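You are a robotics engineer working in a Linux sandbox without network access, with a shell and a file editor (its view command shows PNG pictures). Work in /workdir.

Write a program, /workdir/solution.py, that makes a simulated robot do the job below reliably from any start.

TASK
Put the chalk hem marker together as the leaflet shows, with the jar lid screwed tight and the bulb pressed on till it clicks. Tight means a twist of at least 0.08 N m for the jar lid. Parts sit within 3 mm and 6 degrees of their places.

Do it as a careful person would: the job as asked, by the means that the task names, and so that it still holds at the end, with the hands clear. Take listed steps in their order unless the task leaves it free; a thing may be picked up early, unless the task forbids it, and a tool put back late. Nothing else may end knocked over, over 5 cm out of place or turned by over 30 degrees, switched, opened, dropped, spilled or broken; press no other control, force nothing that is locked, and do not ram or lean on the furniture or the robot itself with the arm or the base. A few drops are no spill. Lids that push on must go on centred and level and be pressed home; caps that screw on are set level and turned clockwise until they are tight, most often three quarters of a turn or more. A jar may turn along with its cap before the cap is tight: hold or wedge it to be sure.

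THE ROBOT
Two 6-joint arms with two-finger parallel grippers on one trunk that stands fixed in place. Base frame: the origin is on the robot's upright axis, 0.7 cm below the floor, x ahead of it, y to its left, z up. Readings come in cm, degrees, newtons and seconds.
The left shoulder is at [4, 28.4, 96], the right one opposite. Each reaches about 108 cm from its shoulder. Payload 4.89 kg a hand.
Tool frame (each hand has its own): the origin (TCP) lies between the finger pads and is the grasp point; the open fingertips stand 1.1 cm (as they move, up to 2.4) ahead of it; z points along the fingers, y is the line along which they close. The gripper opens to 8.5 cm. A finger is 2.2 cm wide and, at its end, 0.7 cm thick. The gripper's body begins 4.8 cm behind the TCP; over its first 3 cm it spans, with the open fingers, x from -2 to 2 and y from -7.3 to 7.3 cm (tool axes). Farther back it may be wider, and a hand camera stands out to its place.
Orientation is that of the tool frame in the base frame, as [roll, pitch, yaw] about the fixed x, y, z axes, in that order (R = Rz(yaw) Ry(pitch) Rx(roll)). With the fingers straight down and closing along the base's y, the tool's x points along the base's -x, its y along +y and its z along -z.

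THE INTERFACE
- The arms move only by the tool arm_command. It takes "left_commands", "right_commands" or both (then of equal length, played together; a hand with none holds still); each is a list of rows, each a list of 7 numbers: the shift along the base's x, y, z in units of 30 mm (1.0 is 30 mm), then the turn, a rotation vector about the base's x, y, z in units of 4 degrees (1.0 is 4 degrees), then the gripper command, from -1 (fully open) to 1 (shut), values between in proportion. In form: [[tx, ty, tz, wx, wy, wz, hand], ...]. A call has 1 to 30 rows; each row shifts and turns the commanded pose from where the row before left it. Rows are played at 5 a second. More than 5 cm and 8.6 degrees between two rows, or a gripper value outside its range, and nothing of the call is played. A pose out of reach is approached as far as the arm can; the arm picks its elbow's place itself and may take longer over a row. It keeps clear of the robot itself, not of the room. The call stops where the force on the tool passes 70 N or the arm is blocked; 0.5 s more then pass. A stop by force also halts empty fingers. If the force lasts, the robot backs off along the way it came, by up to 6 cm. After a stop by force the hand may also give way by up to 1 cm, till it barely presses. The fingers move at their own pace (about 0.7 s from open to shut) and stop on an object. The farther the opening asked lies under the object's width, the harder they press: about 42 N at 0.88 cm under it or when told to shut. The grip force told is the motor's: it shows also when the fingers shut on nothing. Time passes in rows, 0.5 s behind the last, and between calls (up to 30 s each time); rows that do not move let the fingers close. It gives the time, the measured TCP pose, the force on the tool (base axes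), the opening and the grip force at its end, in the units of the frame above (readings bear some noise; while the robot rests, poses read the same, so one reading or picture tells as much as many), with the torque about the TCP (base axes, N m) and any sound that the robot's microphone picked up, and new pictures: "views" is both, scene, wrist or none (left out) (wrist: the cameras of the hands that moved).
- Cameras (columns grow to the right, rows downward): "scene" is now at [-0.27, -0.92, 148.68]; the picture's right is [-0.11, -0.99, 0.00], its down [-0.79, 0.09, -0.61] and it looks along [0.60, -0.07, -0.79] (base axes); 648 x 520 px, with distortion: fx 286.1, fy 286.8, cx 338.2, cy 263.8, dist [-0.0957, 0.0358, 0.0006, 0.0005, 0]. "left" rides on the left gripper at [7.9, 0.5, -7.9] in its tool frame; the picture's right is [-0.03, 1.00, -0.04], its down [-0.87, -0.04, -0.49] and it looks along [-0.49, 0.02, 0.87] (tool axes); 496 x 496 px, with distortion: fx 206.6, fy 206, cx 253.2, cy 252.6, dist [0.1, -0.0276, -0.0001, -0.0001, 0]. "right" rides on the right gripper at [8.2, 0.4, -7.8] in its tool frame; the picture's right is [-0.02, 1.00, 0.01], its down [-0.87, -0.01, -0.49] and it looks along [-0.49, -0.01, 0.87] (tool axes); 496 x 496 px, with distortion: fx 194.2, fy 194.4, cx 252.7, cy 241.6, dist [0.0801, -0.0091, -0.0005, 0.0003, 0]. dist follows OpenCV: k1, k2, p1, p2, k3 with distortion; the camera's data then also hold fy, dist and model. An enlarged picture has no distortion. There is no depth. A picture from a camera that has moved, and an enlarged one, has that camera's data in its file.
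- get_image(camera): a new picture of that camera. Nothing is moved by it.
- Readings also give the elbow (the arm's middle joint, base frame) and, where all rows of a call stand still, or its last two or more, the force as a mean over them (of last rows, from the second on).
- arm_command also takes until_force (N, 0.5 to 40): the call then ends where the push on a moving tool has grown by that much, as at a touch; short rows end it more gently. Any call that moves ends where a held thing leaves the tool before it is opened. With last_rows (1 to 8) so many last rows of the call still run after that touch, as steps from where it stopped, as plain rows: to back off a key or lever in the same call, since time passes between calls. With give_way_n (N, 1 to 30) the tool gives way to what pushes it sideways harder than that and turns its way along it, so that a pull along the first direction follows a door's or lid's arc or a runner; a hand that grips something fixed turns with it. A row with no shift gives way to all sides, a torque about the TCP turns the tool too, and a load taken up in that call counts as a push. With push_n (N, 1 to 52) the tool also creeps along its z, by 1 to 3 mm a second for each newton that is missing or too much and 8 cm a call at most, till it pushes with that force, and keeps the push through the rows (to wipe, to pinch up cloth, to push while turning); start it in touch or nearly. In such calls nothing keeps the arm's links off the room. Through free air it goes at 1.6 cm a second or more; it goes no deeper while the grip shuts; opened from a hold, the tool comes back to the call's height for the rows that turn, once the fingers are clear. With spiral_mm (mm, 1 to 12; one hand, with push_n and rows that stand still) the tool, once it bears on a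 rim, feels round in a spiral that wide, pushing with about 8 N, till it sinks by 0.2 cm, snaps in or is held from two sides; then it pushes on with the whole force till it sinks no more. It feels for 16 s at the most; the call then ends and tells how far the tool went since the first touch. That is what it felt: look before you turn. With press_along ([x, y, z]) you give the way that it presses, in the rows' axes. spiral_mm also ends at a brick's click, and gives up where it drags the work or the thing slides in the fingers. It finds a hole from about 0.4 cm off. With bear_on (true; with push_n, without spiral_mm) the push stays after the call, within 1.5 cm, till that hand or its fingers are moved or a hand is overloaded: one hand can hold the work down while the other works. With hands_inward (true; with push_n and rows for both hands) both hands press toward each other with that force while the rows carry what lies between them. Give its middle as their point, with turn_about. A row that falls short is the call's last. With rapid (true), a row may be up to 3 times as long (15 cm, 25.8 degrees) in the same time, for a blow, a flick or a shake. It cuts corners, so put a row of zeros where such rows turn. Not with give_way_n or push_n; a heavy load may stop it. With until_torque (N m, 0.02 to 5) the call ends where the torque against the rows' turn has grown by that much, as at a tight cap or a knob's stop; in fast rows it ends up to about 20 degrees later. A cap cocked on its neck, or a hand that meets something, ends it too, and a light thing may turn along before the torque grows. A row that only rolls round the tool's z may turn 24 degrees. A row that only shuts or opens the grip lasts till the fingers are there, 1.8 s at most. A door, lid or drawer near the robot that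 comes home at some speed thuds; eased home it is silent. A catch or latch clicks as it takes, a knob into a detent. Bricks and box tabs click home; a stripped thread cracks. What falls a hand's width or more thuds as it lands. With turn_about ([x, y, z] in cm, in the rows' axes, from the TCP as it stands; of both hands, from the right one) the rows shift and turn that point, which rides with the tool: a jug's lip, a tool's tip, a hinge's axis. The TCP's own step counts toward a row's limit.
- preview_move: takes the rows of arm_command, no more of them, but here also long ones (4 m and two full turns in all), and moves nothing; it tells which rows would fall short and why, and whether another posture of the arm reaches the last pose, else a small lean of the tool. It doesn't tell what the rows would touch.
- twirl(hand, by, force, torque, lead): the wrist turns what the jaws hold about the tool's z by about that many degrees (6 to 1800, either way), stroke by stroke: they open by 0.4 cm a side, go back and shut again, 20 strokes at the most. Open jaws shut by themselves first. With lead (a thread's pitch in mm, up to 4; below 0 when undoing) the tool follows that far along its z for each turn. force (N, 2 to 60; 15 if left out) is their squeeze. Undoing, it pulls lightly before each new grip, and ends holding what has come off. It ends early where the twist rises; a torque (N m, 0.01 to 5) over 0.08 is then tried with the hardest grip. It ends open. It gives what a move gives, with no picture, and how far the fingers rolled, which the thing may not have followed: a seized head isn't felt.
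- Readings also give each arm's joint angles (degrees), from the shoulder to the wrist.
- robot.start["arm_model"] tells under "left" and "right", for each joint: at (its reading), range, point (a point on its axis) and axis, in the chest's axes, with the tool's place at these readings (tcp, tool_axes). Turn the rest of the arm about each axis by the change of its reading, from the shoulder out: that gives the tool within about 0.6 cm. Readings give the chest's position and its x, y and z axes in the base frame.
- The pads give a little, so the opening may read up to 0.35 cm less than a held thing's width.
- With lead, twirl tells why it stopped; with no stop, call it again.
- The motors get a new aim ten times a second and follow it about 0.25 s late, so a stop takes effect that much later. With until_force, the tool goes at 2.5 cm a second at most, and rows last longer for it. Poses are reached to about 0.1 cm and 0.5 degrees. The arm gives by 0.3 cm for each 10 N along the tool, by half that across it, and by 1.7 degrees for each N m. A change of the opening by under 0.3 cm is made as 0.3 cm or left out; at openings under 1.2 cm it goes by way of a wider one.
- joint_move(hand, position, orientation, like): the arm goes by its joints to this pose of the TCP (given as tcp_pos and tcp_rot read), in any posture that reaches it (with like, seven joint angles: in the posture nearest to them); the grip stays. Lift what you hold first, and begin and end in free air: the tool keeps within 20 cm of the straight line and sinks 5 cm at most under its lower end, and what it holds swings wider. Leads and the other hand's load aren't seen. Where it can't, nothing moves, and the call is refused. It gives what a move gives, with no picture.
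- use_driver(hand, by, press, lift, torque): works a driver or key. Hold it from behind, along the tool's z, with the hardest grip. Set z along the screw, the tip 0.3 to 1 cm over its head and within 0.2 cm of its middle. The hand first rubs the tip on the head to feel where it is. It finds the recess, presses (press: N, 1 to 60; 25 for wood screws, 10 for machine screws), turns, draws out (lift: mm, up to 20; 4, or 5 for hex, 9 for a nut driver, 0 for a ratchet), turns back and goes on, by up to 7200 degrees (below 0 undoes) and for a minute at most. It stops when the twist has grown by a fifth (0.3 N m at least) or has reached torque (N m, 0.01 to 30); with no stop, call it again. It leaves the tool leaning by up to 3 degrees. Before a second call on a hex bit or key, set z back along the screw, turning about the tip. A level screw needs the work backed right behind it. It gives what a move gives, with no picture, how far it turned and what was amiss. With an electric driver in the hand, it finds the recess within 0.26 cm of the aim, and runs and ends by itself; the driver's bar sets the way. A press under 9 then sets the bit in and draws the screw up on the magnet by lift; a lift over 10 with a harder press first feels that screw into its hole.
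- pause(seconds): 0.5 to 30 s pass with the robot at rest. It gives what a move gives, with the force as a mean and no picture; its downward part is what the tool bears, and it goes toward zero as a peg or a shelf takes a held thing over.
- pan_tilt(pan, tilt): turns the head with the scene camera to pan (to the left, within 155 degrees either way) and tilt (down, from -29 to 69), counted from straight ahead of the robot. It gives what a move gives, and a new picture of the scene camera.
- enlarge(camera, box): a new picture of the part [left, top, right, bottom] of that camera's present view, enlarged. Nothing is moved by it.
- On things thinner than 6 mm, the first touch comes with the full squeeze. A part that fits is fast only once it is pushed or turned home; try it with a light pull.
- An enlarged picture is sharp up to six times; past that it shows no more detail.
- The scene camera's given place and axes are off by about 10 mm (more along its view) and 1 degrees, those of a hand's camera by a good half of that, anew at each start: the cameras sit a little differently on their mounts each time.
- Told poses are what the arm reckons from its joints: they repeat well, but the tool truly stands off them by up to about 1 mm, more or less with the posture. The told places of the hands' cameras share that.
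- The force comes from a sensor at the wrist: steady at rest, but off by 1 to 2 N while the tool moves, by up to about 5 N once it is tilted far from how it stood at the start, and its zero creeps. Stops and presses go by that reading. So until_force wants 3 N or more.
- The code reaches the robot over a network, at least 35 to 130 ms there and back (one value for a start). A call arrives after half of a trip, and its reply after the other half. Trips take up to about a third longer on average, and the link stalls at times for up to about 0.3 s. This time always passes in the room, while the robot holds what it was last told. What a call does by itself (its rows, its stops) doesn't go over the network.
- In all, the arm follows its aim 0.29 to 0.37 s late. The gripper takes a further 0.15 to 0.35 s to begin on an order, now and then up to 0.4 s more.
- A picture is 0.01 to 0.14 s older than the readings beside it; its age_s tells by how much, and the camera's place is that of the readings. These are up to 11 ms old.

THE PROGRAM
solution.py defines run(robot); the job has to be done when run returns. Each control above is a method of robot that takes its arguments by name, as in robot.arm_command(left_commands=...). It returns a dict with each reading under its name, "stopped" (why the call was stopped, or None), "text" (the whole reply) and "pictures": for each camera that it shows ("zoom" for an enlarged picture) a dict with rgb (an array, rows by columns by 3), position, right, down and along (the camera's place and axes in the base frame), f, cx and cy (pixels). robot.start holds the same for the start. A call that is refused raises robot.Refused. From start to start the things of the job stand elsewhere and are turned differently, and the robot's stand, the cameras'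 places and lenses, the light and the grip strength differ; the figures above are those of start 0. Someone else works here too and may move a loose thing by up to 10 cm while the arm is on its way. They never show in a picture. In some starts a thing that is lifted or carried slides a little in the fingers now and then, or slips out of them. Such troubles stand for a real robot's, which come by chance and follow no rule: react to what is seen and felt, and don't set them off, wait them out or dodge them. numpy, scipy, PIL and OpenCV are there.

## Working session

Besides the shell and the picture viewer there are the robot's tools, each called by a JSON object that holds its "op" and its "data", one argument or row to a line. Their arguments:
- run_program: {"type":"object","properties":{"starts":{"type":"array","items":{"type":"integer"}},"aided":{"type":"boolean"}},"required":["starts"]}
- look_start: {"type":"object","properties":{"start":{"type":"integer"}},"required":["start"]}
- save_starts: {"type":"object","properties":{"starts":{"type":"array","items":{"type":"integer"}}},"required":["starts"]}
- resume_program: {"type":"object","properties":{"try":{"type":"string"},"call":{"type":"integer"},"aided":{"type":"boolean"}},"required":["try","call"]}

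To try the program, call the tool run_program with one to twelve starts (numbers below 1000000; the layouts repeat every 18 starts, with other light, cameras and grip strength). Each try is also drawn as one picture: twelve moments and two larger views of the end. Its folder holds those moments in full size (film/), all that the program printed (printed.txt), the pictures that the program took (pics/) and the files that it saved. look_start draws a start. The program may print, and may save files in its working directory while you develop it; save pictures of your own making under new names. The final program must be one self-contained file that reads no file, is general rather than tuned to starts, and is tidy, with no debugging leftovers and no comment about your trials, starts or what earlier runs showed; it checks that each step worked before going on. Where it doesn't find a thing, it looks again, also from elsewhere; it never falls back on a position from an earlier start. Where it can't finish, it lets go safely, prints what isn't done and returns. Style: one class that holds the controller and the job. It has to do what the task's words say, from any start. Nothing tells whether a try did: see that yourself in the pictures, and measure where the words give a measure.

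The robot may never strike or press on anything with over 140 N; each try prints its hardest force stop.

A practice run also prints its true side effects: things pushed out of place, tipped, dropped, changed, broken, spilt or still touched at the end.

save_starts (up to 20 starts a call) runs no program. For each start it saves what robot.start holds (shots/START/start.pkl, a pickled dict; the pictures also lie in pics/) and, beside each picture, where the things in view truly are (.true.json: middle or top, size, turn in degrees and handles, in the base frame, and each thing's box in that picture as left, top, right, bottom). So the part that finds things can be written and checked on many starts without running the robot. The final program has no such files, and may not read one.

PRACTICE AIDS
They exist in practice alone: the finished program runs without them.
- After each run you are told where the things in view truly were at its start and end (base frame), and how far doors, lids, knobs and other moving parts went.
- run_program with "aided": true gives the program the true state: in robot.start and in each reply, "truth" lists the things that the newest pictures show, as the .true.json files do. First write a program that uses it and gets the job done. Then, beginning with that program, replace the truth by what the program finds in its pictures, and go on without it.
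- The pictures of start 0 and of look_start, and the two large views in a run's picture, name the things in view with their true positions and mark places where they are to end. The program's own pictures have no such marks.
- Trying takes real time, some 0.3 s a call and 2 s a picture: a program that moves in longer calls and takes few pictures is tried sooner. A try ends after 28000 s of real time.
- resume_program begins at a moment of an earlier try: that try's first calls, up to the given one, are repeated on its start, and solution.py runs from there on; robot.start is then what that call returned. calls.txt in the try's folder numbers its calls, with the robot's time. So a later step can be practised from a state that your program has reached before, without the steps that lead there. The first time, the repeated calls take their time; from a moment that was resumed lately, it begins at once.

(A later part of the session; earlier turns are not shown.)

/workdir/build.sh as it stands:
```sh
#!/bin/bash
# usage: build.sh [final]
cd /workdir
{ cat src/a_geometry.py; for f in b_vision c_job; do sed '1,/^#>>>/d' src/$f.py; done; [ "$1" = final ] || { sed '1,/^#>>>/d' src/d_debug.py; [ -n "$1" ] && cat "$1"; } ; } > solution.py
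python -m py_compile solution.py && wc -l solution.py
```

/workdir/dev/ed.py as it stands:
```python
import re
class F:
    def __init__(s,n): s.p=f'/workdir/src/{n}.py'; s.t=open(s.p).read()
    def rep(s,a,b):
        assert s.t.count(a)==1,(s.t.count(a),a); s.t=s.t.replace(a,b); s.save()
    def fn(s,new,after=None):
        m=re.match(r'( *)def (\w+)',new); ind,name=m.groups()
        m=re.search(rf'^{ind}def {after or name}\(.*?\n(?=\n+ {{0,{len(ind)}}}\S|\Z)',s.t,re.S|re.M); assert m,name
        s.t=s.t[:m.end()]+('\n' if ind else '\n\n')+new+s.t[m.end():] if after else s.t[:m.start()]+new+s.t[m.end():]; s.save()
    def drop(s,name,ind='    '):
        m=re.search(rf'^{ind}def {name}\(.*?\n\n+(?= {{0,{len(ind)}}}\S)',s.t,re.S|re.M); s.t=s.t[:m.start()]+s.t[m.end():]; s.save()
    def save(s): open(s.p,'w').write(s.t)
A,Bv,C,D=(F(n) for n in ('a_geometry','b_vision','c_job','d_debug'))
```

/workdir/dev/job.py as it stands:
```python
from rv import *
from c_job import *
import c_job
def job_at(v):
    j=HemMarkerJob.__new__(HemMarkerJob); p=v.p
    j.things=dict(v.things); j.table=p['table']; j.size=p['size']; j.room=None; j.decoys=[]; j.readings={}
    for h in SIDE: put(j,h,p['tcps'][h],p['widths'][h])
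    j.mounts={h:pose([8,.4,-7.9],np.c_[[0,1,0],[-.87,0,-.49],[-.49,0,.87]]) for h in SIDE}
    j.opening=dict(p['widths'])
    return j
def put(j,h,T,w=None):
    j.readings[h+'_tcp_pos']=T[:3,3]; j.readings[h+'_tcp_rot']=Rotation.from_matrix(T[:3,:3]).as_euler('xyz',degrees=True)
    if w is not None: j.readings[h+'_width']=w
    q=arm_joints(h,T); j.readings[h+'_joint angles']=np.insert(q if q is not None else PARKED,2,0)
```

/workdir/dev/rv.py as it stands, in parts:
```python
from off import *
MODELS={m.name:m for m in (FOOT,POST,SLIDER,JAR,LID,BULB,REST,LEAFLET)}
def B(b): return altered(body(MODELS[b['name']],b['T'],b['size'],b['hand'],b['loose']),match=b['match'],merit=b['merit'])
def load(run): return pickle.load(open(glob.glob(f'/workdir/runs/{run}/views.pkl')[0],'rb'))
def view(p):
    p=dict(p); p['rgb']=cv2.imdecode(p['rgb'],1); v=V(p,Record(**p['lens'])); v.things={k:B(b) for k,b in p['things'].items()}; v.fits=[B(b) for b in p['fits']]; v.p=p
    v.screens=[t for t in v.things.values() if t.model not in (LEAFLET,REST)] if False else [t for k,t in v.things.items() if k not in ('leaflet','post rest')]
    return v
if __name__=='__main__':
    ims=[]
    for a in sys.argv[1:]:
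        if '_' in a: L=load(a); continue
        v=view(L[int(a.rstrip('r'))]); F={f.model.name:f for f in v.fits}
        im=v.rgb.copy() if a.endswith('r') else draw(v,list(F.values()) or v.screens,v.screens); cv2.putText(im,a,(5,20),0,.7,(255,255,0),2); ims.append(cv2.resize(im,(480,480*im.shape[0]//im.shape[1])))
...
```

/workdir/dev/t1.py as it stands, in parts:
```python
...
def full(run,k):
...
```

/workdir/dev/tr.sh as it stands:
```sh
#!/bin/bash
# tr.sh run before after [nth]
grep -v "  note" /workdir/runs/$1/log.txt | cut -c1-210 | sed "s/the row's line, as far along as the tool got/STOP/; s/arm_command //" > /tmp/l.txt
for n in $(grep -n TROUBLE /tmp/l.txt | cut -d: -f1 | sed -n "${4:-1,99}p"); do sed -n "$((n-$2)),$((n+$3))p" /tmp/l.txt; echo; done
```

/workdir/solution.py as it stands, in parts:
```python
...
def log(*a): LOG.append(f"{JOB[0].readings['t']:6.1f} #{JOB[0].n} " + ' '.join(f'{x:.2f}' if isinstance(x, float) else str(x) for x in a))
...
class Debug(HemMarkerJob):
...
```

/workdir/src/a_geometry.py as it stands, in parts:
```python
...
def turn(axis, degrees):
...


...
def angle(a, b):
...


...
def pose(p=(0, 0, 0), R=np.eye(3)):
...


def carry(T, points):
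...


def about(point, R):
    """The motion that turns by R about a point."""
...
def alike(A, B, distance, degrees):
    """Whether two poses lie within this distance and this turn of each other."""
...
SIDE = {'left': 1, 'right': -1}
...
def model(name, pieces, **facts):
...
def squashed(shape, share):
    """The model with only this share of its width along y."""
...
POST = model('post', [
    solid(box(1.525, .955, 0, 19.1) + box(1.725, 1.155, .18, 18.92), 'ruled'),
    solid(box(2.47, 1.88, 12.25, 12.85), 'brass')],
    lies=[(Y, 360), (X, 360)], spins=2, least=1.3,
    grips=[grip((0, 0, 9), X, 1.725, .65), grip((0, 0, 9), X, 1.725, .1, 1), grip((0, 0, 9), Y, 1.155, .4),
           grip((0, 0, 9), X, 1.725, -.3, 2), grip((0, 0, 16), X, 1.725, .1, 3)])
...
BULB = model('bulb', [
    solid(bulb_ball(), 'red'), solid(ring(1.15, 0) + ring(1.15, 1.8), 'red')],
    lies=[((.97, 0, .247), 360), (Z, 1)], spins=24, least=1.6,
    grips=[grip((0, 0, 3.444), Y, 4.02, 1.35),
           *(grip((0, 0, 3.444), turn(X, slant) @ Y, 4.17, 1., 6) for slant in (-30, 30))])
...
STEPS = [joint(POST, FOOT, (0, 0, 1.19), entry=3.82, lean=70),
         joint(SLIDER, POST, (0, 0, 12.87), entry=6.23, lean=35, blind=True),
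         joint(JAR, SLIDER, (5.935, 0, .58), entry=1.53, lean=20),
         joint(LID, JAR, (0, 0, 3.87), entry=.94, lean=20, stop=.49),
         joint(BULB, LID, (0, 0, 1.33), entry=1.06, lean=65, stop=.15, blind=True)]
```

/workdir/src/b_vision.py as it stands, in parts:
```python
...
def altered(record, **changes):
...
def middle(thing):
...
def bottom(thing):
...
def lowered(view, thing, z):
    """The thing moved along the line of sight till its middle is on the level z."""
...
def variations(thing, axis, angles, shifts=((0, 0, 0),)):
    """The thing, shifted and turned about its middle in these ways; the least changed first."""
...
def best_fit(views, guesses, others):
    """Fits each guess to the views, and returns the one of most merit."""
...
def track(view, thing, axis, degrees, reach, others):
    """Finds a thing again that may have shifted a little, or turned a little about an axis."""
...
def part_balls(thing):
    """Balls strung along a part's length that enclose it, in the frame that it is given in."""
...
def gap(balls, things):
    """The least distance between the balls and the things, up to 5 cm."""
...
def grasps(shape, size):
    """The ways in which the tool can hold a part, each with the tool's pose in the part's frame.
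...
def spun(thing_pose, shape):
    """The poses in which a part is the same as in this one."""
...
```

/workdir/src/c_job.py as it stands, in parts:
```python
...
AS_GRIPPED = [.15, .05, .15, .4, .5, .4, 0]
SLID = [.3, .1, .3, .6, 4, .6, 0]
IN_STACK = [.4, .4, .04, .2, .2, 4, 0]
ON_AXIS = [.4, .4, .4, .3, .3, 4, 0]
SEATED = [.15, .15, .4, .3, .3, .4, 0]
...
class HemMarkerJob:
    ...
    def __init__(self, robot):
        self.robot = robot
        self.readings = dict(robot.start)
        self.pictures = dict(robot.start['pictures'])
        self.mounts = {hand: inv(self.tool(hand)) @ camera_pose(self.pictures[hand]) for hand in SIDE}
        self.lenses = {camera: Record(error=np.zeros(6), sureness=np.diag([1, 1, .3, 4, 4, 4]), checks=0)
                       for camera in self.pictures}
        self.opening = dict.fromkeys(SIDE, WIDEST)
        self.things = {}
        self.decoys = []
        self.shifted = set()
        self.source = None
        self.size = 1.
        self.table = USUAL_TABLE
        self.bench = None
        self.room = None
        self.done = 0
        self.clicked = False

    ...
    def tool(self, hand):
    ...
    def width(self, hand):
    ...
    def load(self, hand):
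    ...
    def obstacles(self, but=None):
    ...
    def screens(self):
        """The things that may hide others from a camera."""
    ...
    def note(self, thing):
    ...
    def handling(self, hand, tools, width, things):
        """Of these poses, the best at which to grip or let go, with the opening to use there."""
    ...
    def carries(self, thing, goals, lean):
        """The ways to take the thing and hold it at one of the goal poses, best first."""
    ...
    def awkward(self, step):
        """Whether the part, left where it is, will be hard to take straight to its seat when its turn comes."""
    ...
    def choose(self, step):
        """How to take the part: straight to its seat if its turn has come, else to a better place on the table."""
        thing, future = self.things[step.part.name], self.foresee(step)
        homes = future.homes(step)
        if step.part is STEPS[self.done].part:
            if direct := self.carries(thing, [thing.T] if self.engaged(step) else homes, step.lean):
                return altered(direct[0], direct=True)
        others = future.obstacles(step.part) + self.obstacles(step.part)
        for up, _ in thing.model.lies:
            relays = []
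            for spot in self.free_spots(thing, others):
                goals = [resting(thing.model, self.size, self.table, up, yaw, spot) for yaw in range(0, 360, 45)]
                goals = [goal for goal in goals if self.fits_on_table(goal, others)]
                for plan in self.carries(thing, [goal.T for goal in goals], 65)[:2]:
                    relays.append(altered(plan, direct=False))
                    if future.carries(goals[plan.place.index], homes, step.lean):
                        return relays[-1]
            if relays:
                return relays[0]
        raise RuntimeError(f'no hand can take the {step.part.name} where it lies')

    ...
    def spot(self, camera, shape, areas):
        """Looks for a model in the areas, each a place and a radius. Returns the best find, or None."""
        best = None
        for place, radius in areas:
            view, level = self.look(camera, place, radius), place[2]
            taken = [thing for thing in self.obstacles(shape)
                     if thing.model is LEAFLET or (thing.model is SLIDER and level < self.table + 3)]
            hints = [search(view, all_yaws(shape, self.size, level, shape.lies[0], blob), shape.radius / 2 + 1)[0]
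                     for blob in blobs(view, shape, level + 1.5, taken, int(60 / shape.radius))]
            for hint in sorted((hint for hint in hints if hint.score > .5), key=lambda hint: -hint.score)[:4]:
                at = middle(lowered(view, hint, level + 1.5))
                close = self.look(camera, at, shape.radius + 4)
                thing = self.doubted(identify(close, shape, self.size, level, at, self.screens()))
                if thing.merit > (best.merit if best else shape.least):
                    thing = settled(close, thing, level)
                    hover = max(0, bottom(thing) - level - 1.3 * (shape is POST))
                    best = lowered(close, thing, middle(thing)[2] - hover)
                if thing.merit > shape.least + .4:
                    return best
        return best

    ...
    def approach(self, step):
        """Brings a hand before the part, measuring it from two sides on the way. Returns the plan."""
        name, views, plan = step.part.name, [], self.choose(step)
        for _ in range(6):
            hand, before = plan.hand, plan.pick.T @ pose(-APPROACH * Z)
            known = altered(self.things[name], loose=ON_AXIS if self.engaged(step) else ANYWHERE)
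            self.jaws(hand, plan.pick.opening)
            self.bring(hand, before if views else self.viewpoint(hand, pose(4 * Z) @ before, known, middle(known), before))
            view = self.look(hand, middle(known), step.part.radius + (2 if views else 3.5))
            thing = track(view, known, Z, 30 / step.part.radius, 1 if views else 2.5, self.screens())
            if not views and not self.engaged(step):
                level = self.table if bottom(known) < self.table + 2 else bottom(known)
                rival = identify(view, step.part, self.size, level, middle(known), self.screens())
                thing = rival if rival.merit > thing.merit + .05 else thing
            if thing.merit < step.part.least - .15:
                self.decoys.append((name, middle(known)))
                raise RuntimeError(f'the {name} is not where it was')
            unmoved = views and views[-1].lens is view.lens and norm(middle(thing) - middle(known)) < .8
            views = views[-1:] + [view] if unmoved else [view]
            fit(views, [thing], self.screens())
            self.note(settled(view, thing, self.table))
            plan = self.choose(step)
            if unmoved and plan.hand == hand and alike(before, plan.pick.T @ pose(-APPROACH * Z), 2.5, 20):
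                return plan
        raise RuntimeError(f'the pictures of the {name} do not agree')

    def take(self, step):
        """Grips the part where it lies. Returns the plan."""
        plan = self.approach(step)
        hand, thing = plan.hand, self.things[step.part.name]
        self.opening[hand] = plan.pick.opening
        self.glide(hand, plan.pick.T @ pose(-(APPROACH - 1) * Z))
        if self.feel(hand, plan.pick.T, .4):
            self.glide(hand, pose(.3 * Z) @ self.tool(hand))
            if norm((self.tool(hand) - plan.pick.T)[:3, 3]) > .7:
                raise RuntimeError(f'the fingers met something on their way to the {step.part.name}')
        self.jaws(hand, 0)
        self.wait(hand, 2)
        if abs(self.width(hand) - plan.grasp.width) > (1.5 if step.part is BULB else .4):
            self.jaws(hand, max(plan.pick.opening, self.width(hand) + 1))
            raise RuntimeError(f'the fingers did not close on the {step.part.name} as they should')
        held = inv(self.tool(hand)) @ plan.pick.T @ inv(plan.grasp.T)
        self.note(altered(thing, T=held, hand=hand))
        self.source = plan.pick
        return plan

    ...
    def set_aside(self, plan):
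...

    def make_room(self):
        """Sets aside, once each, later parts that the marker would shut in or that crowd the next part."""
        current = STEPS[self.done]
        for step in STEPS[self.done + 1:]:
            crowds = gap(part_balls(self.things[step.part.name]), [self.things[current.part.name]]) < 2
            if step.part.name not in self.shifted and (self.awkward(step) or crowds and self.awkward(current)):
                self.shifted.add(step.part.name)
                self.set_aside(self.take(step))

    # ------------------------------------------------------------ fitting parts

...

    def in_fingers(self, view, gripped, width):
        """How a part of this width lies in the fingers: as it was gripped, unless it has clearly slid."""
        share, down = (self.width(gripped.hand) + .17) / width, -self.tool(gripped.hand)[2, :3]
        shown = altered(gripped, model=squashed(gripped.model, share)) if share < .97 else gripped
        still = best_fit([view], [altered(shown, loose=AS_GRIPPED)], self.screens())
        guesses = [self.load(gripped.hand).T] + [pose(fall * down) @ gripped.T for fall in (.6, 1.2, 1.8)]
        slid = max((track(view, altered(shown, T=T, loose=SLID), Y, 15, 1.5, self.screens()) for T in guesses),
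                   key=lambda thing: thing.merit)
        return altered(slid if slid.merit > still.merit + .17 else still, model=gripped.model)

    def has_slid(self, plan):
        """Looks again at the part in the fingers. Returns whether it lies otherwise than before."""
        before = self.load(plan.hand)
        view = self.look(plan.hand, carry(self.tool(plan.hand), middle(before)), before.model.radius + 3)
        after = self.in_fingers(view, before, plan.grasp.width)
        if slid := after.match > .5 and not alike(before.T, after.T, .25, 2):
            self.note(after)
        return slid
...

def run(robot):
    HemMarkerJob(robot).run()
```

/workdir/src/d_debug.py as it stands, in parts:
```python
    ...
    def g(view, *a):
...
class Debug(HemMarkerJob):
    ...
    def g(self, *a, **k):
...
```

View /tmp/a.png

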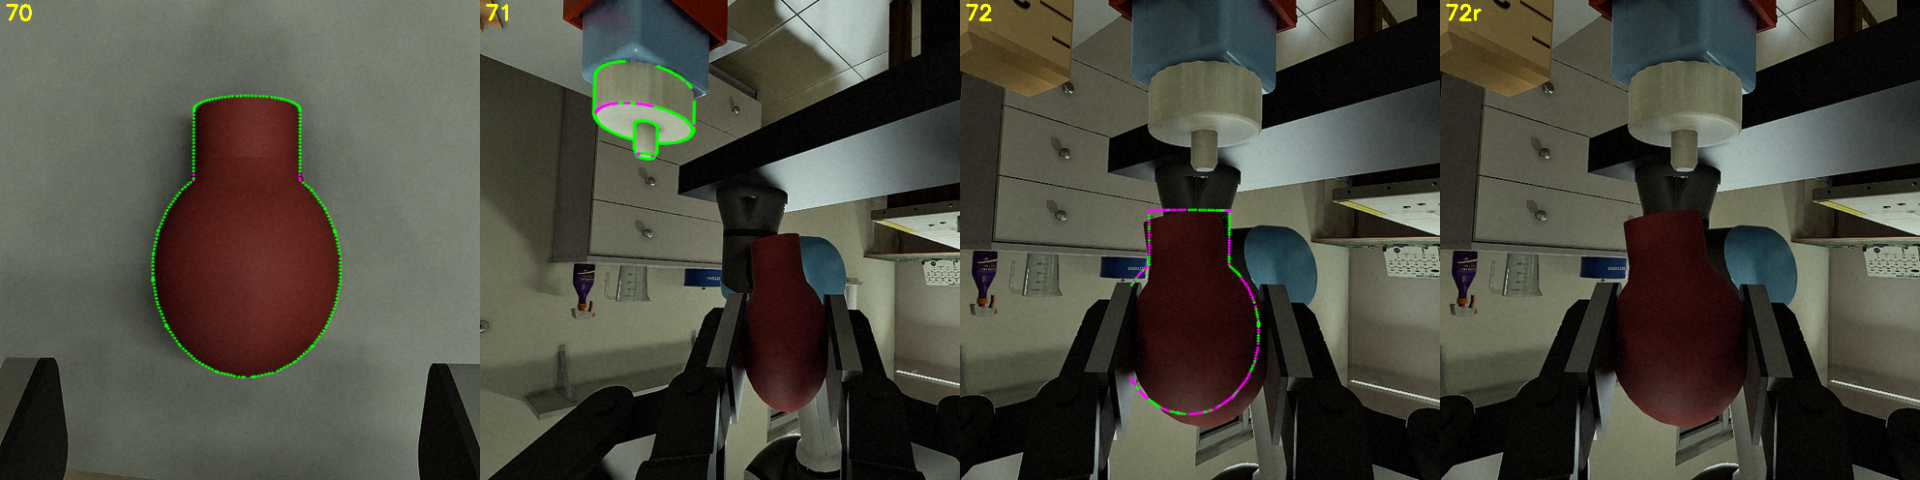

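```bash
cd /workdir/dev && python - <<'EOF'
from ed import *
Bv.drop('settled', '')
Bv.fn('''def flattened(thing):
    """A lying post rolled flat on its side, as its roll hardly shows in a picture; any other thing as it is."""
    if thing.model is not POST or abs(thing.T[2, 2]) > .5:
        return thing
    roll = np.degrees(np.arctan2(thing.T[2, 1], thing.T[2, 0]))
    return altered(thing, T=thing.T @ pose(R=turn(Z, (roll + 45) % 90 - 45)))


def settled(view, part, table):
    """The part moved up the line of sight if it seems sunk in the table; its ends may hang over the edge."""
    corners = carry(part.T, part.model.corners * part.size)
    lowest = corners[norm(corners - middle(part), axis=1) < 4, 2].min()
    return lowered(view, part, middle(part)[2] + max(0, table - lowest))
''', after='lowered')
C.rep('''                    thing = settled(close, thing, level)
                    hover = max(0, bottom(thing) - level - 1.3 * (shape is POST))
                    best = lowered(close, thing, middle(thing)[2] - hover)
''','''                    best = flattened(thing)
                    hover = bottom(best) - level
                    best = lowered(close, best, middle(best)[2] - hover + np.clip(hover, 0, 1.3) * (shape is POST))
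''')
C.rep('self.note(settled(view, thing, self.table))','self.note(settled(view, flattened(thing), self.table))')
# askew grips for relays
C.fn('''    def carries(self, thing, goals, lean, askew=0):
        """The ways to take the thing and hold it at one of the goal poses, best first.

        The hand may come askew by so many degrees: its fingers then turn the thing on the table as they shut.
        """
        def usable(poses, grasp, most):
            tools = enumerate(T @ grasp.T for T in poses)
            return [(k, T) for k, T in tools if abs(T[2, 1]) < .4 and -T[2, 2] > np.cos(np.radians(most))]

        plans, others, starts = [], self.obstacles(thing.model), spun(thing.T, thing.model)
        for grasp in grasps(thing.model, thing.size):
            picks = [(k, about(carry(T, 1.5 * Z), turn(Z, askew)) @ T) for k, T in usable(starts, grasp, 68)]
            places = usable(goals, grasp, lean)
            for hand in SIDE if picks and places else ():
                pick = self.handling(hand, picks, grasp.width + abs(askew) / 20, others)
                place = self.handling(hand, places if pick.cost < np.inf else [], grasp.width, others)
                if place.cost < np.inf:
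                    cost = grasp.cost + pick.cost + place.cost - 1.5 * alike(self.tool(hand), pick.T, 16, 12)
                    plans.append(Record(hand=hand, grasp=grasp, pick=pick, place=place, cost=cost))
        return sorted(plans, key=lambda plan: plan.cost)
''')
C.rep("for up, _ in thing.model.lies:\n            relays","for askew, (up, _) in product((0, 15, -15, 30, -30), thing.model.lies):\n            relays")
C.rep("[goal.T for goal in goals], 65)[:2]","[goal.T for goal in goals], 65, askew)[:2]")
C.rep("self.shifted = set()","self.shifted = []")
C.fn('''    def make_room(self):
        """Sets aside, in two tries at most, later parts that the marker would shut in or that crowd the next part."""
        current = STEPS[self.done]
        for step in STEPS[self.done + 1:]:
            name = step.part.name
            crowds = gap(part_balls(self.things[name]), [self.things[current.part.name]]) < 2
            if self.shifted.count(name) < 2 and (self.awkward(step) or crowds and self.awkward(current)):
                self.shifted.append(name)
                self.set_aside(self.take(step))
''')
EOF
cat > t2.py <<'EOF'
from t1 import *
j,v=full('020_start135',55); j.done=1; t=j.things['slider']; print(middle(t))
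for dx,dy,yaw in ((0,0,0),(2,0,0),(3,3,0),(0,0,40),(0,0,-40),(0,0,-70),(0,0,120),(3,0,180)):
    j.things['slider']=altered(t,T=pose((dx,dy,0))@about(middle(t),turn(Z,yaw))@t.T); t0=time.time()
    try: p=j.choose(STEPS[1]); print(dx,dy,yaw,p.hand,p.direct,round(p.cost,1),p.grasp.width,p.pick.opening,round(angle(p.pick.T[:3,2],-Z)),f'{time.time()-t0:.0f}s')
    except RuntimeError as e: print(dx,dy,yaw,e,f'{time.time()-t0:.0f}s')
EOF
python t2.py
cat > bulbh.py <<'EOF'
from job import *
R=[]
for d in sorted(glob.glob('/workdir/runs/01[5-9]*/views.pkl')+glob.glob('/workdir/runs/02*/views.pkl')):
    run=d.split('/')[-2]; L=load(run)
    ks=[k for k,p in enumerate(L) if p['things'].get('bulb',{}).get('hand') and any(f['name']=='bulb' for f in p['fits']) and 'puffer bulb' in p['truth']]
    for k in ks[:1]+ks[10::10]: R.append((run,k,L[k]))
pickle.dump(R,open('bulbh.pkl','wb')); print(len(R))
EOF
python bulbh.py
```

```text
[105.929  -8.542  75.096]
0 0 0 right False 24.4 4.04714718434812 6.397147184348119 45 2s
2 0 0 right False 16.4 2.1870946905315596 5.28709469053156 45 7s
3 3 0 no hand can take the slider where it lies 9s
0 0 40 right True 18.2 4.04714718434812 5.647147184348119 30 0s
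0 0 -40 right True 10.1 2.1870946905315596 3.7870946905315597 30 0s
0 0 -70 right True 10.4 2.1870946905315596 3.7870946905315597 30 0s
0 0 120 right False 20.2 4.04714718434812 6.397147184348119 45 3s
3 0 180 right False 23.4 4.04714718434812 6.397147184348119 45 2s
33
```

```bash
cd /workdir/dev && python - <<'EOF'
from ed import *
C.rep('''        The hand may come askew by so many degrees: its fingers then turn the thing on the table as they shut.
''','''        The hand may come askew by so many degrees, which is good enough to move the thing on the table.
''')
C.rep('''            places = usable(goals, grasp, lean)
            for hand in SIDE if picks and places else ():
                pick = self.handling(hand, picks, grasp.width + abs(askew) / 20, others)
                place = self.handling(hand, places if pick.cost < np.inf else [], grasp.width, others)
''','''            places, width = usable(goals, grasp, lean), grasp.width + abs(askew) / 20
            for hand in SIDE if picks and places else ():
                pick = self.handling(hand, picks, width, others)
                place = self.handling(hand, places if pick.cost < np.inf else [], width, others)
''')
C.rep("> (1.5 if step.part is BULB else .4):","> (.4 if plan.direct and step.part is not BULB else 1.5):")
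C.rep("product((0, 15, -15, 30, -30), thing.model.lies)","product((0, 25, -25), thing.model.lies)")
EOF
python t2.py | head -3
cat > bulbt.py <<'EOF'
from job import *
R=pickle.load(open('bulbh.pkl','rb'))
def E(v,t):
    T=v.tools[t.hand]@t.T; tr=v.p['truth']['puffer bulb']; e=carry(T,t.model.middle*t.size)-tr['centre']
    return f'{t.merit:.2f} {t.match:.2f} e{norm(e[:2]):.2f} t{angle(T[:3,2],Z):4.1f} s{np.degrees(t.T[1,2]):5.1f}'
for run,k,p in R:
    v=view(p); j=job_at(v); g=j.things['bulb']; w=4.02*g.size
    share=(j.width(g.hand)+.17)/w; shown=altered(g,model=squashed(g.model,share)) if share<.97 else g
    a=best_fit([v],[altered(shown,loose=AS_GRIPPED)],j.screens())
    side=np.cross(Y,g.T[:3,2])
    G=[altered(shown,T=about(carry(g.T,3.444*g.size*Z),turn(side,d))@g.T,loose=[.15,.05,.15,5,.5,5,0]) for d in (0,7,-7,14,-14)]
    b=best_fit([v],G,j.screens())
    c=best_fit([v],[altered(x,loose=[.15,.05,.15,5,4,5,0]) for x in G],j.screens())
    print(run[:3],run[-3:],k,'true',v.p['truth']['puffer bulb']['tilt'],f'{share:.2f} |',E(v,a),'|',E(v,b),'|',E(v,c))
EOF
python bulbt.py
```

```text
[105.929  -8.542  75.096]
0 0 0 right False 15.1 2.1870946905315596 5.03709469053156 45 4s
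2 0 0 right False 17.3 2.1870946905315596 5.03709469053156 45 4s
015 111 77 true 3 0.99 | 1.37 0.51 e0.08 t 2.6 s  0.6 | 1.85 0.95 e0.09 t 2.5 s  5.4 | 1.85 0.95 e0.10 t 2.6 s  5.4
015 113 64 true 2 1.00 | 1.83 0.86 e0.03 t 2.2 s -0.1 | 1.84 0.87 e0.03 t 2.3 s -0.3 | 1.83 0.85 e0.02 t 2.6 s -0.4
015 115 64 true 2 0.97 | 1.81 0.93 e0.16 t 1.9 s  0.0 | 1.81 0.96 e0.17 t 4.8 s  3.2 | 1.83 0.96 e0.16 t 5.1 s  3.6
016 118 70 true 1 0.94 | 1.73 0.82 e0.17 t 0.9 s -0.2 | 1.78 0.87 e0.17 t 1.1 s  0.2 | 1.79 0.89 e0.24 t 3.1 s -0.1
016 119 58 true 3 0.99 | 1.84 0.93 e0.02 t 1.9 s  0.3 | 1.84 0.91 e0.02 t 2.6 s  1.0 | 1.86 0.93 e0.03 t 2.9 s  0.8
016 120 90 true 7 1.02 | 1.27 0.45 e0.11 t 1.6 s -0.2 | 1.90 0.90 e0.08 t 6.4 s -7.3 | 1.92 0.89 e0.08 t 6.2 s -7.2
016 122 59 true 2 0.98 | 1.85 0.93 e0.14 t 1.1 s -0.1 | 1.88 0.94 e0.15 t 1.3 s -0.3 | 1.88 0.93 e0.17 t 2.6 s -0.3
017 108 57 true 2 0.99 | 1.89 0.92 e0.10 t 1.9 s  0.0 | 1.90 0.92 e0.10 t 1.9 s -0.0 | 1.89 0.92 e0.10 t 1.8 s  0.0
017 110 83 true 2 1.01 | 1.88 0.90 e0.09 t 1.5 s -0.5 | 1.90 0.92 e0.09 t 1.3 s -1.1 | 1.91 0.92 e0.06 t 2.5 s -1.2
017 114 82 true 1 1.00 | 1.83 0.91 e0.07 t 1.3 s -0.0 | 1.80 0.91 e0.06 t 1.2 s  0.1 | 1.81 0.92 e0.06 t 1.4 s  0.1
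017 116 72 true 1 1.01 | 1.88 0.94 e0.05 t 1.4 s -0.1 | 1.88 0.94 e0.04 t 1.5 s  0.0 | 1.89 0.94 e0.06 t 0.8 s -0.3
017 123 65 true 1 0.99 | 1.58 0.63 e0.09 t 2.1 s -0.1 | 1.65 0.73 e0.04 t 2.0 s -1.0 | 1.66 0.73 e0.04 t 1.1 s -1.1
017 124 57 true 2 0.95 | 1.88 0.91 e0.10 t 1.7 s  0.1 | 1.92 0.92 e0.12 t 2.2 s  0.1 | 1.90 0.91 e0.11 t 1.0 s  0.2
017 125 81 true 2 0.99 | 1.82 0.94 e0.01 t 1.6 s  0.2 | 1.83 0.94 e0.01 t 1.7 s  0.4 | 1.82 0.94 e0.00 t 1.9 s  0.5
019 127 57 true 2 0.95 | 1.85 0.88 e0.06 t 1.6 s  0.1 | 1.90 0.91 e0.06 t 1.6 s  0.0 | 1.89 0.90 e0.06 t 2.4 s  0.1
019 128 61 true 2 1.02 | 1.91 0.88 e0.08 t 2.0 s  0.2 | 1.92 0.89 e0.08 t 1.9 s  0.2 | 1.93 0.89 e0.10 t 2.0 s  0.2
019 129 58 true 2 0.99 | 1.87 0.90 e0.03 t 1.6 s  0.1 | 1.91 0.92 e0.05 t 1.4 s  0.3 | 1.91 0.91 e0.05 t 1.4 s  0.3
019 130 71 true 15 0.99 | 0.95 0.37 e0.22 t 1.4 s -0.1 | 1.72 0.94 e0.09 t14.5 s-14.7 | 1.72 0.94 e0.08 t14.5 s-14.7
019 133 58 true 4 0.97 | 1.76 0.95 e0.21 t 2.4 s -0.1 | 1.78 0.96 e0.22 t 2.1 s -0.5 | 1.75 0.95 e0.21 t12.9 s 11.0
019 136 99 true 5 1.01 | 1.46 0.62 e0.05 t 1.6 s  0.1 | 1.84 0.93 e0.07 t 5.4 s  6.4 | 1.83 0.90 e0.03 t 5.3 s  6.2
019 137 64 true 9 1.01 | 1.81 0.93 e0.16 t 1.6 s -0.3 | 1.83 0.95 e0.17 t 1.9 s -0.9 | 1.83 0.95 e0.24 t 3.8 s  4.3
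020 117 68 true 2 0.99 | 1.92 0.94 e0.04 t 1.8 s -0.3 | 1.93 0.95 e0.04 t 1.7 s -0.4 | 1.93 0.94 e0.04 t 2.4 s -0.4
020 131 56 true 2 0.98 | 1.80 0.90 e0.04 t 2.0 s  0.4 | 1.82 0.89 e0.06 t 1.9 s  0.4 | 1.83 0.89 e0.02 t 2.9 s  0.3
020 132 58 true 2 1.00 | 1.88 0.92 e0.07 t 1.6 s -0.1 | 1.88 0.93 e0.07 t 1.7 s -0.3 | 1.88 0.93 e0.06 t 1.7 s -0.2
020 134 64 true 0 0.99 | 1.76 0.93 e0.10 t 1.4 s -0.2 | 1.78 0.93 e0.10 t 1.4 s -0.4 | 1.77 0.92 e0.08 t 0.1 s -0.4
020 138 72 true 11 1.00 | 1.24 0.55 e0.19 t 2.0 s -0.2 | 1.78 0.86 e0.08 t10.4 s  8.8 | 1.81 0.88 e0.05 t10.6 s  8.9
020 138 83 true 11 1.01 | 1.08 0.44 e0.31 t 1.6 s -0.1 | 1.85 0.89 e0.15 t11.0 s  9.9 | 1.86 0.90 e0.11 t11.1 s  9.9
020 138 94 true 12 1.01 | 1.14 0.50 e0.23 t 1.8 s -0.2 | 1.79 0.88 e0.21 t11.6 s 10.2 | 1.81 0.89 e0.15 t12.2 s 10.7
020 138 110 true 9 1.01 | 1.31 0.61 e0.18 t 1.6 s  0.1 | 1.84 0.90 e0.15 t 8.9 s  8.1 | 1.82 0.87 e0.13 t 9.2 s  8.3
020 138 122 true 11 1.01 | 1.26 0.51 e0.14 t 1.4 s  0.2 | 1.89 0.94 e0.11 t 9.7 s  8.8 | 1.84 0.89 e0.09 t10.3 s  9.1
020 138 138 true 3 1.01 | 1.34 0.47 e0.05 t 1.5 s -0.6 | 1.83 0.90 e0.04 t 3.4 s -5.1 | 1.82 0.89 e0.02 t 3.8 s -5.2
020 139 74 true 2 1.00 | 1.94 0.93 e0.02 t 1.5 s -0.2 | 1.94 0.93 e0.03 t 1.6 s -0.2 | 1.94 0.93 e0.04 t 1.7 s -0.1
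020 140 59 true 2 0.99 | 1.88 0.89 e0.08 t 1.9 s -0.2 | 1.89 0.89 e0.08 t 2.1 s -0.0 | 1.88 0.89 e0.09 t 2.4 s -0.1
```

```bash
cd /workdir/dev && python - <<'EOF'
from ed import *
C.rep("SLID = [.3, .1, .3, .6, 4, .6, 0]\n","SLID = [.3, .1, .3, .6, 4, .6, 0]\nSWIVELLED = [.15, .15, .15, 5, .5, 5, 0]\n")
C.fn('''    def in_fingers(self, view, gripped, width):
        """How a part of this width lies in the fingers: as it was gripped, unless it has clearly moved.

        Any part may slide between the pads; the bulb, being round, may also swivel toward one of them.
        """
        share, down = (self.width(gripped.hand) + .17) / width, -self.tool(gripped.hand)[2, :3]
        shown = altered(gripped, model=squashed(gripped.model, share)) if share < .97 else gripped
        still, loose = best_fit([view], [altered(shown, loose=AS_GRIPPED)], self.screens()), SLID
        if gripped.model is BULB:
            swivels = variations(altered(shown, loose=SWIVELLED), np.cross(Y, shown.T[:3, 2]), range(-21, 22, 7))
            swivelled, loose = best_fit([view], swivels, self.screens()), np.maximum(SLID, SWIVELLED)
            still = swivelled if swivelled.merit > still.merit + .1 else still
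        guesses = [self.load(gripped.hand).T] + [pose(fall * down) @ gripped.T for fall in (.6, 1.2, 1.8)]
        slid = max((track(view, altered(shown, T=T, loose=loose), Y, 15, 1.5, self.screens()) for T in guesses),
                   key=lambda thing: thing.merit)
        return altered(slid if slid.merit > still.merit + .17 else still, model=gripped.model)
''')
EOF
cat > bulbt2.py <<'EOF'
from job import *
o=[]
for run,k,p in pickle.load(open('bulbh.pkl','rb')):
    v=view(p); j=job_at(v); g=j.things['bulb']; t=j.in_fingers(v,g,4.02*g.size)
    T=v.tools[t.hand]@t.T; tr=v.p['truth']['puffer bulb']; e=carry(T,t.model.middle*t.size)-tr['centre']
    o.append(f"{tr['tilt']}/{angle(T[:3,2],Z):.0f} e{norm(e[:2]):.2f}")
print(' | '.join(o))
EOF
python bulbt2.py; cd ..; ./build.sh; grep -n "TROUBLE\|take_stock\|review" runs/020_start135/log.txt | head -4
```

```text
3/3 e0.08 | 2/2 e0.03 | 2/2 e0.16 | 1/1 e0.17 | 3/2 e0.02 | 7/6 e0.07 | 2/1 e0.14 | 2/2 e0.10 | 2/2 e0.09 | 1/1 e0.07 | 1/1 e0.05 | 1/2 e0.09 | 2/2 e0.10 | 2/2 e0.01 | 2/2 e0.06 | 2/2 e0.08 | 2/2 e0.03 | 15/15 e0.09 | 4/2 e0.21 | 5/5 e0.08 | 9/2 e0.16 | 2/2 e0.04 | 2/2 e0.04 | 2/2 e0.07 | 0/1 e0.10 | 11/10 e0.08 | 11/11 e0.15 | 12/12 e0.20 | 9/9 e0.16 | 11/10 e0.11 | 3/3 e0.04 | 2/1 e0.02 | 2/2 e0.08
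1717 solution.py
52: 119.6 #58 TROUBLE the slider is not where it was 8.48 3.79
54: 130.8 #61 take_stock cpu 54
56: 130.8 #62 review cpu 55
99: 203.9 #91 review cpu 69
```

{"op": "resume_program", "data": {
  "try": "020_start135",
  "call": 61,
  "aided": true
}}

```text
start 135: the program crashed; ended at 131 s after 0 calls; force stops 0; side effects: none; picture: runs/021_start135/film.png
truly, at the start (base frame, cm): hem marker foot middle [68.4, 2.4, 76.2], turned 114.0 degrees; ruled post middle [54.0, 10.2, 74.6], turned -58.0 degrees; nozzle slider middle [99.6, -8.7, 75.0], turned 82.0 degrees; chalk jar middle [64.2, -14.8, 76.1], turned -93.0 degrees; jar lid middle [80.8, 5.7, 74.9], turned -2.0 degrees; puffer bulb middle [85.9, -17.6, 75.5], turned -93.0 degrees; post rest middle [54.8, 16.8, 74.5], turned -66.0 degrees; black crepe swatch middle [85.9, -37.4, 75.3], turned -40.0 degrees
truly, at the end (base frame, cm): hem marker foot middle [68.4, 2.4, 76.2], turned 114.0 degrees; ruled post middle [54.0, 10.2, 74.6], turned -58.0 degrees; nozzle slider middle [105.7, -8.4, 75.0], turned 73.0 degrees; chalk jar middle [64.2, -14.8, 76.1], turned -93.0 degrees; jar lid middle [80.8, 5.7, 74.9], turned -2.0 degrees; puffer bulb middle [85.9, -17.6, 75.5], turned -93.0 degrees
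Traceback (most recent call last):
  File "solution.py", line 1713, in run
    job = Debug(robot); job.truth = {}; JOB.append(job)
  File "solution.py", line 837, in __init__
    self.mounts = {hand: inv(self.tool(hand)) @ camera_pose(self.pictures[hand]) for hand in SIDE}
                                                            ~~~~~~~~~~~~~^^^^^^
KeyError: 'left'
```

```bash
cd /workdir/dev && python - <<'EOF'
from ed import *
D.rep("def run(robot):\n","def run(robot):\n    for c in ('scene', 'left', 'right'):\n        if c not in robot.start['pictures']: robot.start['pictures'][c] = robot.get_image(camera=c)['pictures'][c]\n")
EOF
cd ..; ./build.sh
```

```text
1719 solution.py
```

{"op": "resume_program", "data": {
  "try": "020_start135",
  "call": 61,
  "aided": true
}}

```text
start 135: the program ran to its end; ended at 689 s after 235 calls; force stops 0; side effects: none; picture: runs/022_start135/film.png
truly, at the start (base frame, cm): hem marker foot middle [68.4, 2.4, 76.2], turned 114.0 degrees; ruled post middle [54.0, 10.2, 74.6], turned -58.0 degrees; nozzle slider middle [99.6, -8.7, 75.0], turned 82.0 degrees; chalk jar middle [64.2, -14.8, 76.1], turned -93.0 degrees; jar lid middle [80.8, 5.7, 74.9], turned -2.0 degrees; puffer bulb middle [85.9, -17.6, 75.5], turned -93.0 degrees; post rest middle [54.8, 16.8, 74.5], turned -66.0 degrees; black crepe swatch middle [85.9, -37.4, 75.3], turned -40.0 degrees
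truly, at the end (base frame, cm): hem marker foot middle [68.4, 2.4, 76.2], turned 114.0 degrees; ruled post middle [69.7, -0.4, 84.6], turned -66.0 degrees; nozzle slider middle [67.9, 3.7, 89.2], turned 114.0 degrees; chalk jar middle [67.3, 5.2, 90.6], turned -156.0 degrees; jar lid middle [67.3, 5.3, 93.3], turned 148.0 degrees; puffer bulb middle [67.2, 5.4, 96.4], turned -51.0 degrees
The post is on the foot.
The slider is on the post.
The jar is on the slider.
The lid is tight at 0.15 N m.
The lid is on the jar.
The bulb is on the lid.
t 688.5 views 72 calls 232 cpu 103
```

```bash
cd /workdir && cat build.sh && cat > src/e_tip.py <<'EOF'
TIPS = [[(2, 1), (1, 1)], [(3, 1), (3, 2)], [(1, 2), (1, 4)], [(2, 1), (2, 2)]]
_choose, _survey = Debug.choose, Debug.survey
def choose(self, step):
    lies = step.part.lies
    if getattr(self, 'force', None): step.part.lies = [lies[self.force]]
    try: return _choose(self, step)
    finally: step.part.lies = lies
def survey(self):
    _survey(self)
    x = middle(self.things['foot'])[0]
    case = int(np.argmin([abs(x - a) for a in (53.8, 60., 64.5, 46.2)]))
    for k, lie in TIPS[case]:
        self.force = lie
        try: self.set_aside(self.take(STEPS[k])); print('tipped', STEPS[k].part.name, lie)
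        finally: self.force = None
    log('TIPPED')
Debug.choose, Debug.survey = choose, survey
MOST_TROUBLES = 7
EOF
./build.sh && cat src/e_tip.py >> solution.py
```

```text
#!/bin/bash
# usage: build.sh [final]
cd /workdir
{ cat src/a_geometry.py; for f in b_vision c_job; do sed '1,/^#>>>/d' src/$f.py; done; [ "$1" = final ] || { sed '1,/^#>>>/d' src/d_debug.py; [ -n "$1" ] && cat "$1"; } ; } > solution.py
python -m py_compile solution.py && wc -l solution.py
1719 solution.py
```

{"op": "run_program", "data": {
  "starts": [150,158,149,152],
  "aided": true
}}

```text
start 150: the program ran to its end; ended at 789 s after 334 calls; force stops 0; side effects: none; picture: runs/023_start150/film.png
truly, at the start (base frame, cm): hem marker foot middle [53.8, 12.7, 76.9], turned 13.0 degrees; ruled post middle [46.2, 27.1, 76.7], turned -37.0 degrees; nozzle slider middle [74.5, -12.2, 75.8], turned 103.0 degrees; chalk jar middle [78.4, 14.9, 76.9], turned -34.0 degrees; jar lid middle [81.5, -2.8, 75.7], turned 85.0 degrees; puffer bulb middle [70.6, 0.9, 76.3], turned -7.0 degrees; leaflet middle [84.2, 35.5, 87.3], turned -60.0 degrees; post rest middle [43.9, 25.8, 75.3], turned -59.0 degrees; black crepe swatch middle [88.7, -21.8, 76.1], turned -50.0 degrees
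truly, at the end (base frame, cm): hem marker foot middle [53.8, 12.7, 76.9], turned 13.0 degrees; ruled post middle [50.9, 12.0, 85.2], turned -167.0 degrees; nozzle slider middle [55.2, 13.0, 89.7], turned 12.0 degrees; chalk jar middle [56.8, 13.4, 91.1], turned 13.0 degrees; jar lid middle [56.9, 13.4, 93.7], turned 176.0 degrees; puffer bulb middle [57.0, 13.4, 96.7], turned -64.0 degrees
tipped jar 1
tipped slider 1
Trouble: the post could not be lined up with the foot.
The post is on the foot.
The slider is on the post.
Trouble: the jar slipped out of the fingers.
The jar is on the slider.
The lid is tight at 0.15 N m.
The lid is on the jar.
The bulb is on the lid.
t 789.4 views 85 calls 334 cpu 119

start 158: the program ran to its end; ended at 737 s after 291 calls; force stops 0; side effects: none; picture: runs/023_start158/film.png
truly, at the start (base frame, cm): hem marker foot middle [60.0, 15.4, 75.7], turned 130.0 degrees; ruled post middle [44.9, 24.2, 75.1], turned -48.0 degrees; nozzle slider middle [71.5, -15.7, 74.6], turned -131.0 degrees; chalk jar middle [75.8, 3.1, 75.6], turned 141.0 degrees; jar lid middle [56.2, 0.9, 74.4], turned -92.0 degrees; puffer bulb middle [78.9, -19.2, 75.0], turned 173.0 degrees; leaflet middle [84.2, 30.3, 86.5], turned -44.0 degrees; black crepe swatch middle [87.4, -26.8, 74.9], turned -41.0 degrees; post rest middle [45.2, 27.3, 74.0], turned -30.0 degrees
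truly, at the end (base frame, cm): hem marker foot middle [60.0, 15.4, 75.7], turned 130.0 degrees; ruled post middle [62.0, 13.0, 84.2], turned -50.0 degrees; nozzle slider middle [59.1, 16.5, 88.8], turned 130.0 degrees; chalk jar middle [58.0, 17.8, 90.2], turned -140.0 degrees; jar lid middle [57.9, 17.8, 93.0], turned 90.0 degrees; puffer bulb middle [57.8, 17.9, 96.0], turned -107.0 degrees
tipped lid 1
tipped lid 2
The post is on the foot.
The slider is on the post.
The jar is on the slider.
The lid is tight at 0.16 N m.
The lid is on the jar.
The bulb is on the lid.
t 736.9 views 69 calls 291 cpu 119

start 149: the program ran to its end; ended at 685 s after 272 calls; force stops 0; side effects: none; picture: runs/023_start149/film.png
truly, at the start (base frame, cm): hem marker foot middle [64.5, -34.6, 77.1], turned -88.0 degrees; ruled post middle [53.8, -20.8, 75.9], turned -80.0 degrees; nozzle slider middle [50.6, -55.8, 75.9], turned 63.0 degrees; chalk jar middle [57.2, -68.8, 77.0], turned -95.0 degrees; jar lid middle [51.1, -40.0, 75.8], turned -54.0 degrees; puffer bulb middle [48.0, -67.7, 76.4], turned 73.0 degrees; post rest middle [56.2, -21.7, 75.3], turned -53.0 degrees
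truly, at the end (base frame, cm): hem marker foot middle [64.5, -34.6, 77.1], turned -88.0 degrees; ruled post middle [64.3, -31.5, 85.6], turned -88.0 degrees; nozzle slider middle [64.5, -36.1, 90.4], turned -88.0 degrees; chalk jar middle [64.6, -37.8, 91.8], turned 2.0 degrees; jar lid middle [64.6, -37.9, 94.5], turned 57.0 degrees; puffer bulb middle [64.6, -38.0, 97.7], turned -167.0 degrees
tipped slider 2
tipped slider 4
The post is on the foot.
The slider is on the post.
The jar is on the slider.
The lid is tight at 0.15 N m.
The lid is on the jar.
The bulb is on the lid.
t 684.6 views 66 calls 272 cpu 102

start 152: the program ran to its end; ended at 581 s after 253 calls; force stops 0; side effects: none; picture: runs/023_start152/film.png
truly, at the start (base frame, cm): hem marker foot middle [46.2, 13.7, 76.8], turned 44.0 degrees; ruled post middle [39.8, 20.6, 76.5], turned -48.0 degrees; nozzle slider middle [58.5, -0.9, 75.6], turned -78.0 degrees; chalk jar middle [67.0, 8.9, 76.7], turned 157.0 degrees; jar lid middle [88.7, -9.1, 75.5], turned -62.0 degrees; puffer bulb middle [66.6, 22.0, 76.1], turned -142.0 degrees; post rest middle [39.8, 20.6, 75.1], turned -48.0 degrees; black crepe swatch middle [75.6, -26.0, 76.0], turned -59.0 degrees; leaflet middle [88.0, 26.9, 87.8], turned -38.0 degrees; grey wool swatch middle [81.8, -32.6, 76.0], turned -59.0 degrees; green satin swatch middle [88.2, -18.5, 76.0], turned -59.0 degrees; card rest middle [86.3, -24.8, 75.0], turned -59.0 degrees
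truly, at the end (base frame, cm): hem marker foot middle [46.2, 13.7, 76.8], turned 44.0 degrees; ruled post middle [44.0, 11.5, 85.1], turned 44.0 degrees; nozzle slider middle [47.2, 14.6, 89.8], turned 44.0 degrees; chalk jar middle [48.5, 15.8, 91.2], turned 134.0 degrees; jar lid middle [48.5, 15.8, 93.9], turned -156.0 degrees; puffer bulb middle [48.6, 15.9, 97.0], turned -94.0 degrees
Trouble: the jar is not where it was.
The post is on the foot.
The slider is on the post.
The jar is on the slider.
The lid is tight at 0.16 N m.
The lid is on the jar.
The bulb is on the lid.
t 580.9 views 78 calls 253 cpu 93
```

```bash
cd /workdir && for r in 150 158 149 152; do echo == $r; awk '/ take /{t=$4} /track v.*err/{l=$0} / plan /{p=$4" "$5" "$7; for(i=1;i<=NF;i++) if($i=="lean") p=p" lean "$(i+1)" "$(i+2); split(l,a,"tilt "); tl=a[2]} /set_aside|line_up/{print t,p,"tilt",tl} /TIPPED/{print "TIPPED"}' runs/023_start$r/log.txt | sed 's/yaw.*//' | tr '\n' ';'; echo; done; dev/tr.sh 023_start150 24 0 1 | grep -v "track v" | cut -c1-175 | sed 's/  */ /g'
```

```text
== 150
jar left RELAY 2.86 lean 30 60 tilt 0.4/0 ;slider left RELAY 8.81 lean 30 60 tilt 0.6/0 ;TIPPED;slider left RELAY 8.94 lean 61 30 tilt 90.5/90 ;jar left RELAY 2.87 lean 60 30 tilt 90.4/90 ;post left direct 2.77 lean 46 45 tilt 88.8/90 ;post left direct 2.77 lean 44 45 tilt 88.7/90 ;slider right direct 0.32 lean 0 0 tilt 0.1/0 ;jar right direct 0.37 lean 0 1 tilt 0.1/0 ;lid right direct -0.21 lean 1 2 tilt 1.9/0 ;bulb right direct 1.80 lean 30 45 tilt 76.2/76 ;
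== 158
lid left RELAY 4.33 lean 30 60 tilt 0.7/0 ;lid left RELAY 0.48 lean 20 35 tilt 85.7/85 ;TIPPED;lid left RELAY 0.34 lean 35 15 tilt 140.9/140 ;post left direct 3.09 lean 36 60 tilt 95.9/96 ;lid left RELAY 5.57 lean 58 30 tilt 86.4/85 ;slider right direct 1.41 lean 0 0 tilt 0.1/0 ;jar right direct 0.38 lean 0 1 tilt 0.1/0 ;lid right direct -0.05 lean 0 1 tilt 1.6/0 ;bulb right direct 1.63 lean 44 30 tilt 75.1/75 ;
== 149
slider right RELAY 8.94 lean 60 30 tilt 0.2/0 ;slider right RELAY 8.79 lean 46 45 tilt 90.1/90 ;TIPPED;slider right RELAY 8.66 lean 45 45 tilt 175.5/175 ;post right direct 2.62 lean 40 45 tilt 84.5/85 ;slider right RELAY 8.77 lean 32 60 tilt 89.9/90 ;slider right direct 0.72 lean 4 0 tilt 3.9/4 ;jar right direct 0.42 lean 0 1 tilt 0.2/0 ;lid right direct -0.08 lean 1 1 tilt 1.9/0 ;bulb right direct 1.50 lean 44 30 tilt 74.9/75 ;
== 152
post right direct 3.25 lean 30 60 tilt 89.6/90 ;slider right direct 7.58 lean 15 15 tilt 0.2/0 ;jar right direct 0.21 lean 0 1 tilt 0.3/0 ;lid right direct -0.05 lean 1 2 tilt 2.1/0 ;bulb left RELAY -0.43 lean 1 1 tilt 75.4/76 ;bulb left direct 1.61 lean 31 43 tilt 77.1/76 ;
 299.4 #128 best_fit v37 post merit 1.27 match 0.76 [-0.22 0.02 1.58] up [-0. 0.7 -0.71] err [ 0.07 -0.22 -0.06] tilt 4.9/4 yaw -166.9/-167.0
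 301.8 #130 best_fit v38 post merit 1.08 match 0.63 [-0.25 0.02 1.44] up [ 0. 0.71 -0.71] err [-0.01 -0.12 0.13] tilt 0.2/1 yaw -167.6/-168.0
 304.1 #132 best_fit v39 post merit 1.22 match 0.72 [-0.24 0.04 1.55] up [ 0. 0.7 -0.71] err [ 0.01 -0.21 -0.04] tilt 3.3/2 yaw -166.9/-167.0
 306.3 #134 best_fit v40 post merit 1.07 match 0.64 [-0.24 0.02 1.4 ] up [ 0. 0.71 -0.71] err [-0.03 -0.12 0.07] tilt 0.6/1 yaw -167.0/-167.0
 306.3 #134 TROUBLE the post could not be lined up with the foot 1.72 8.52
```

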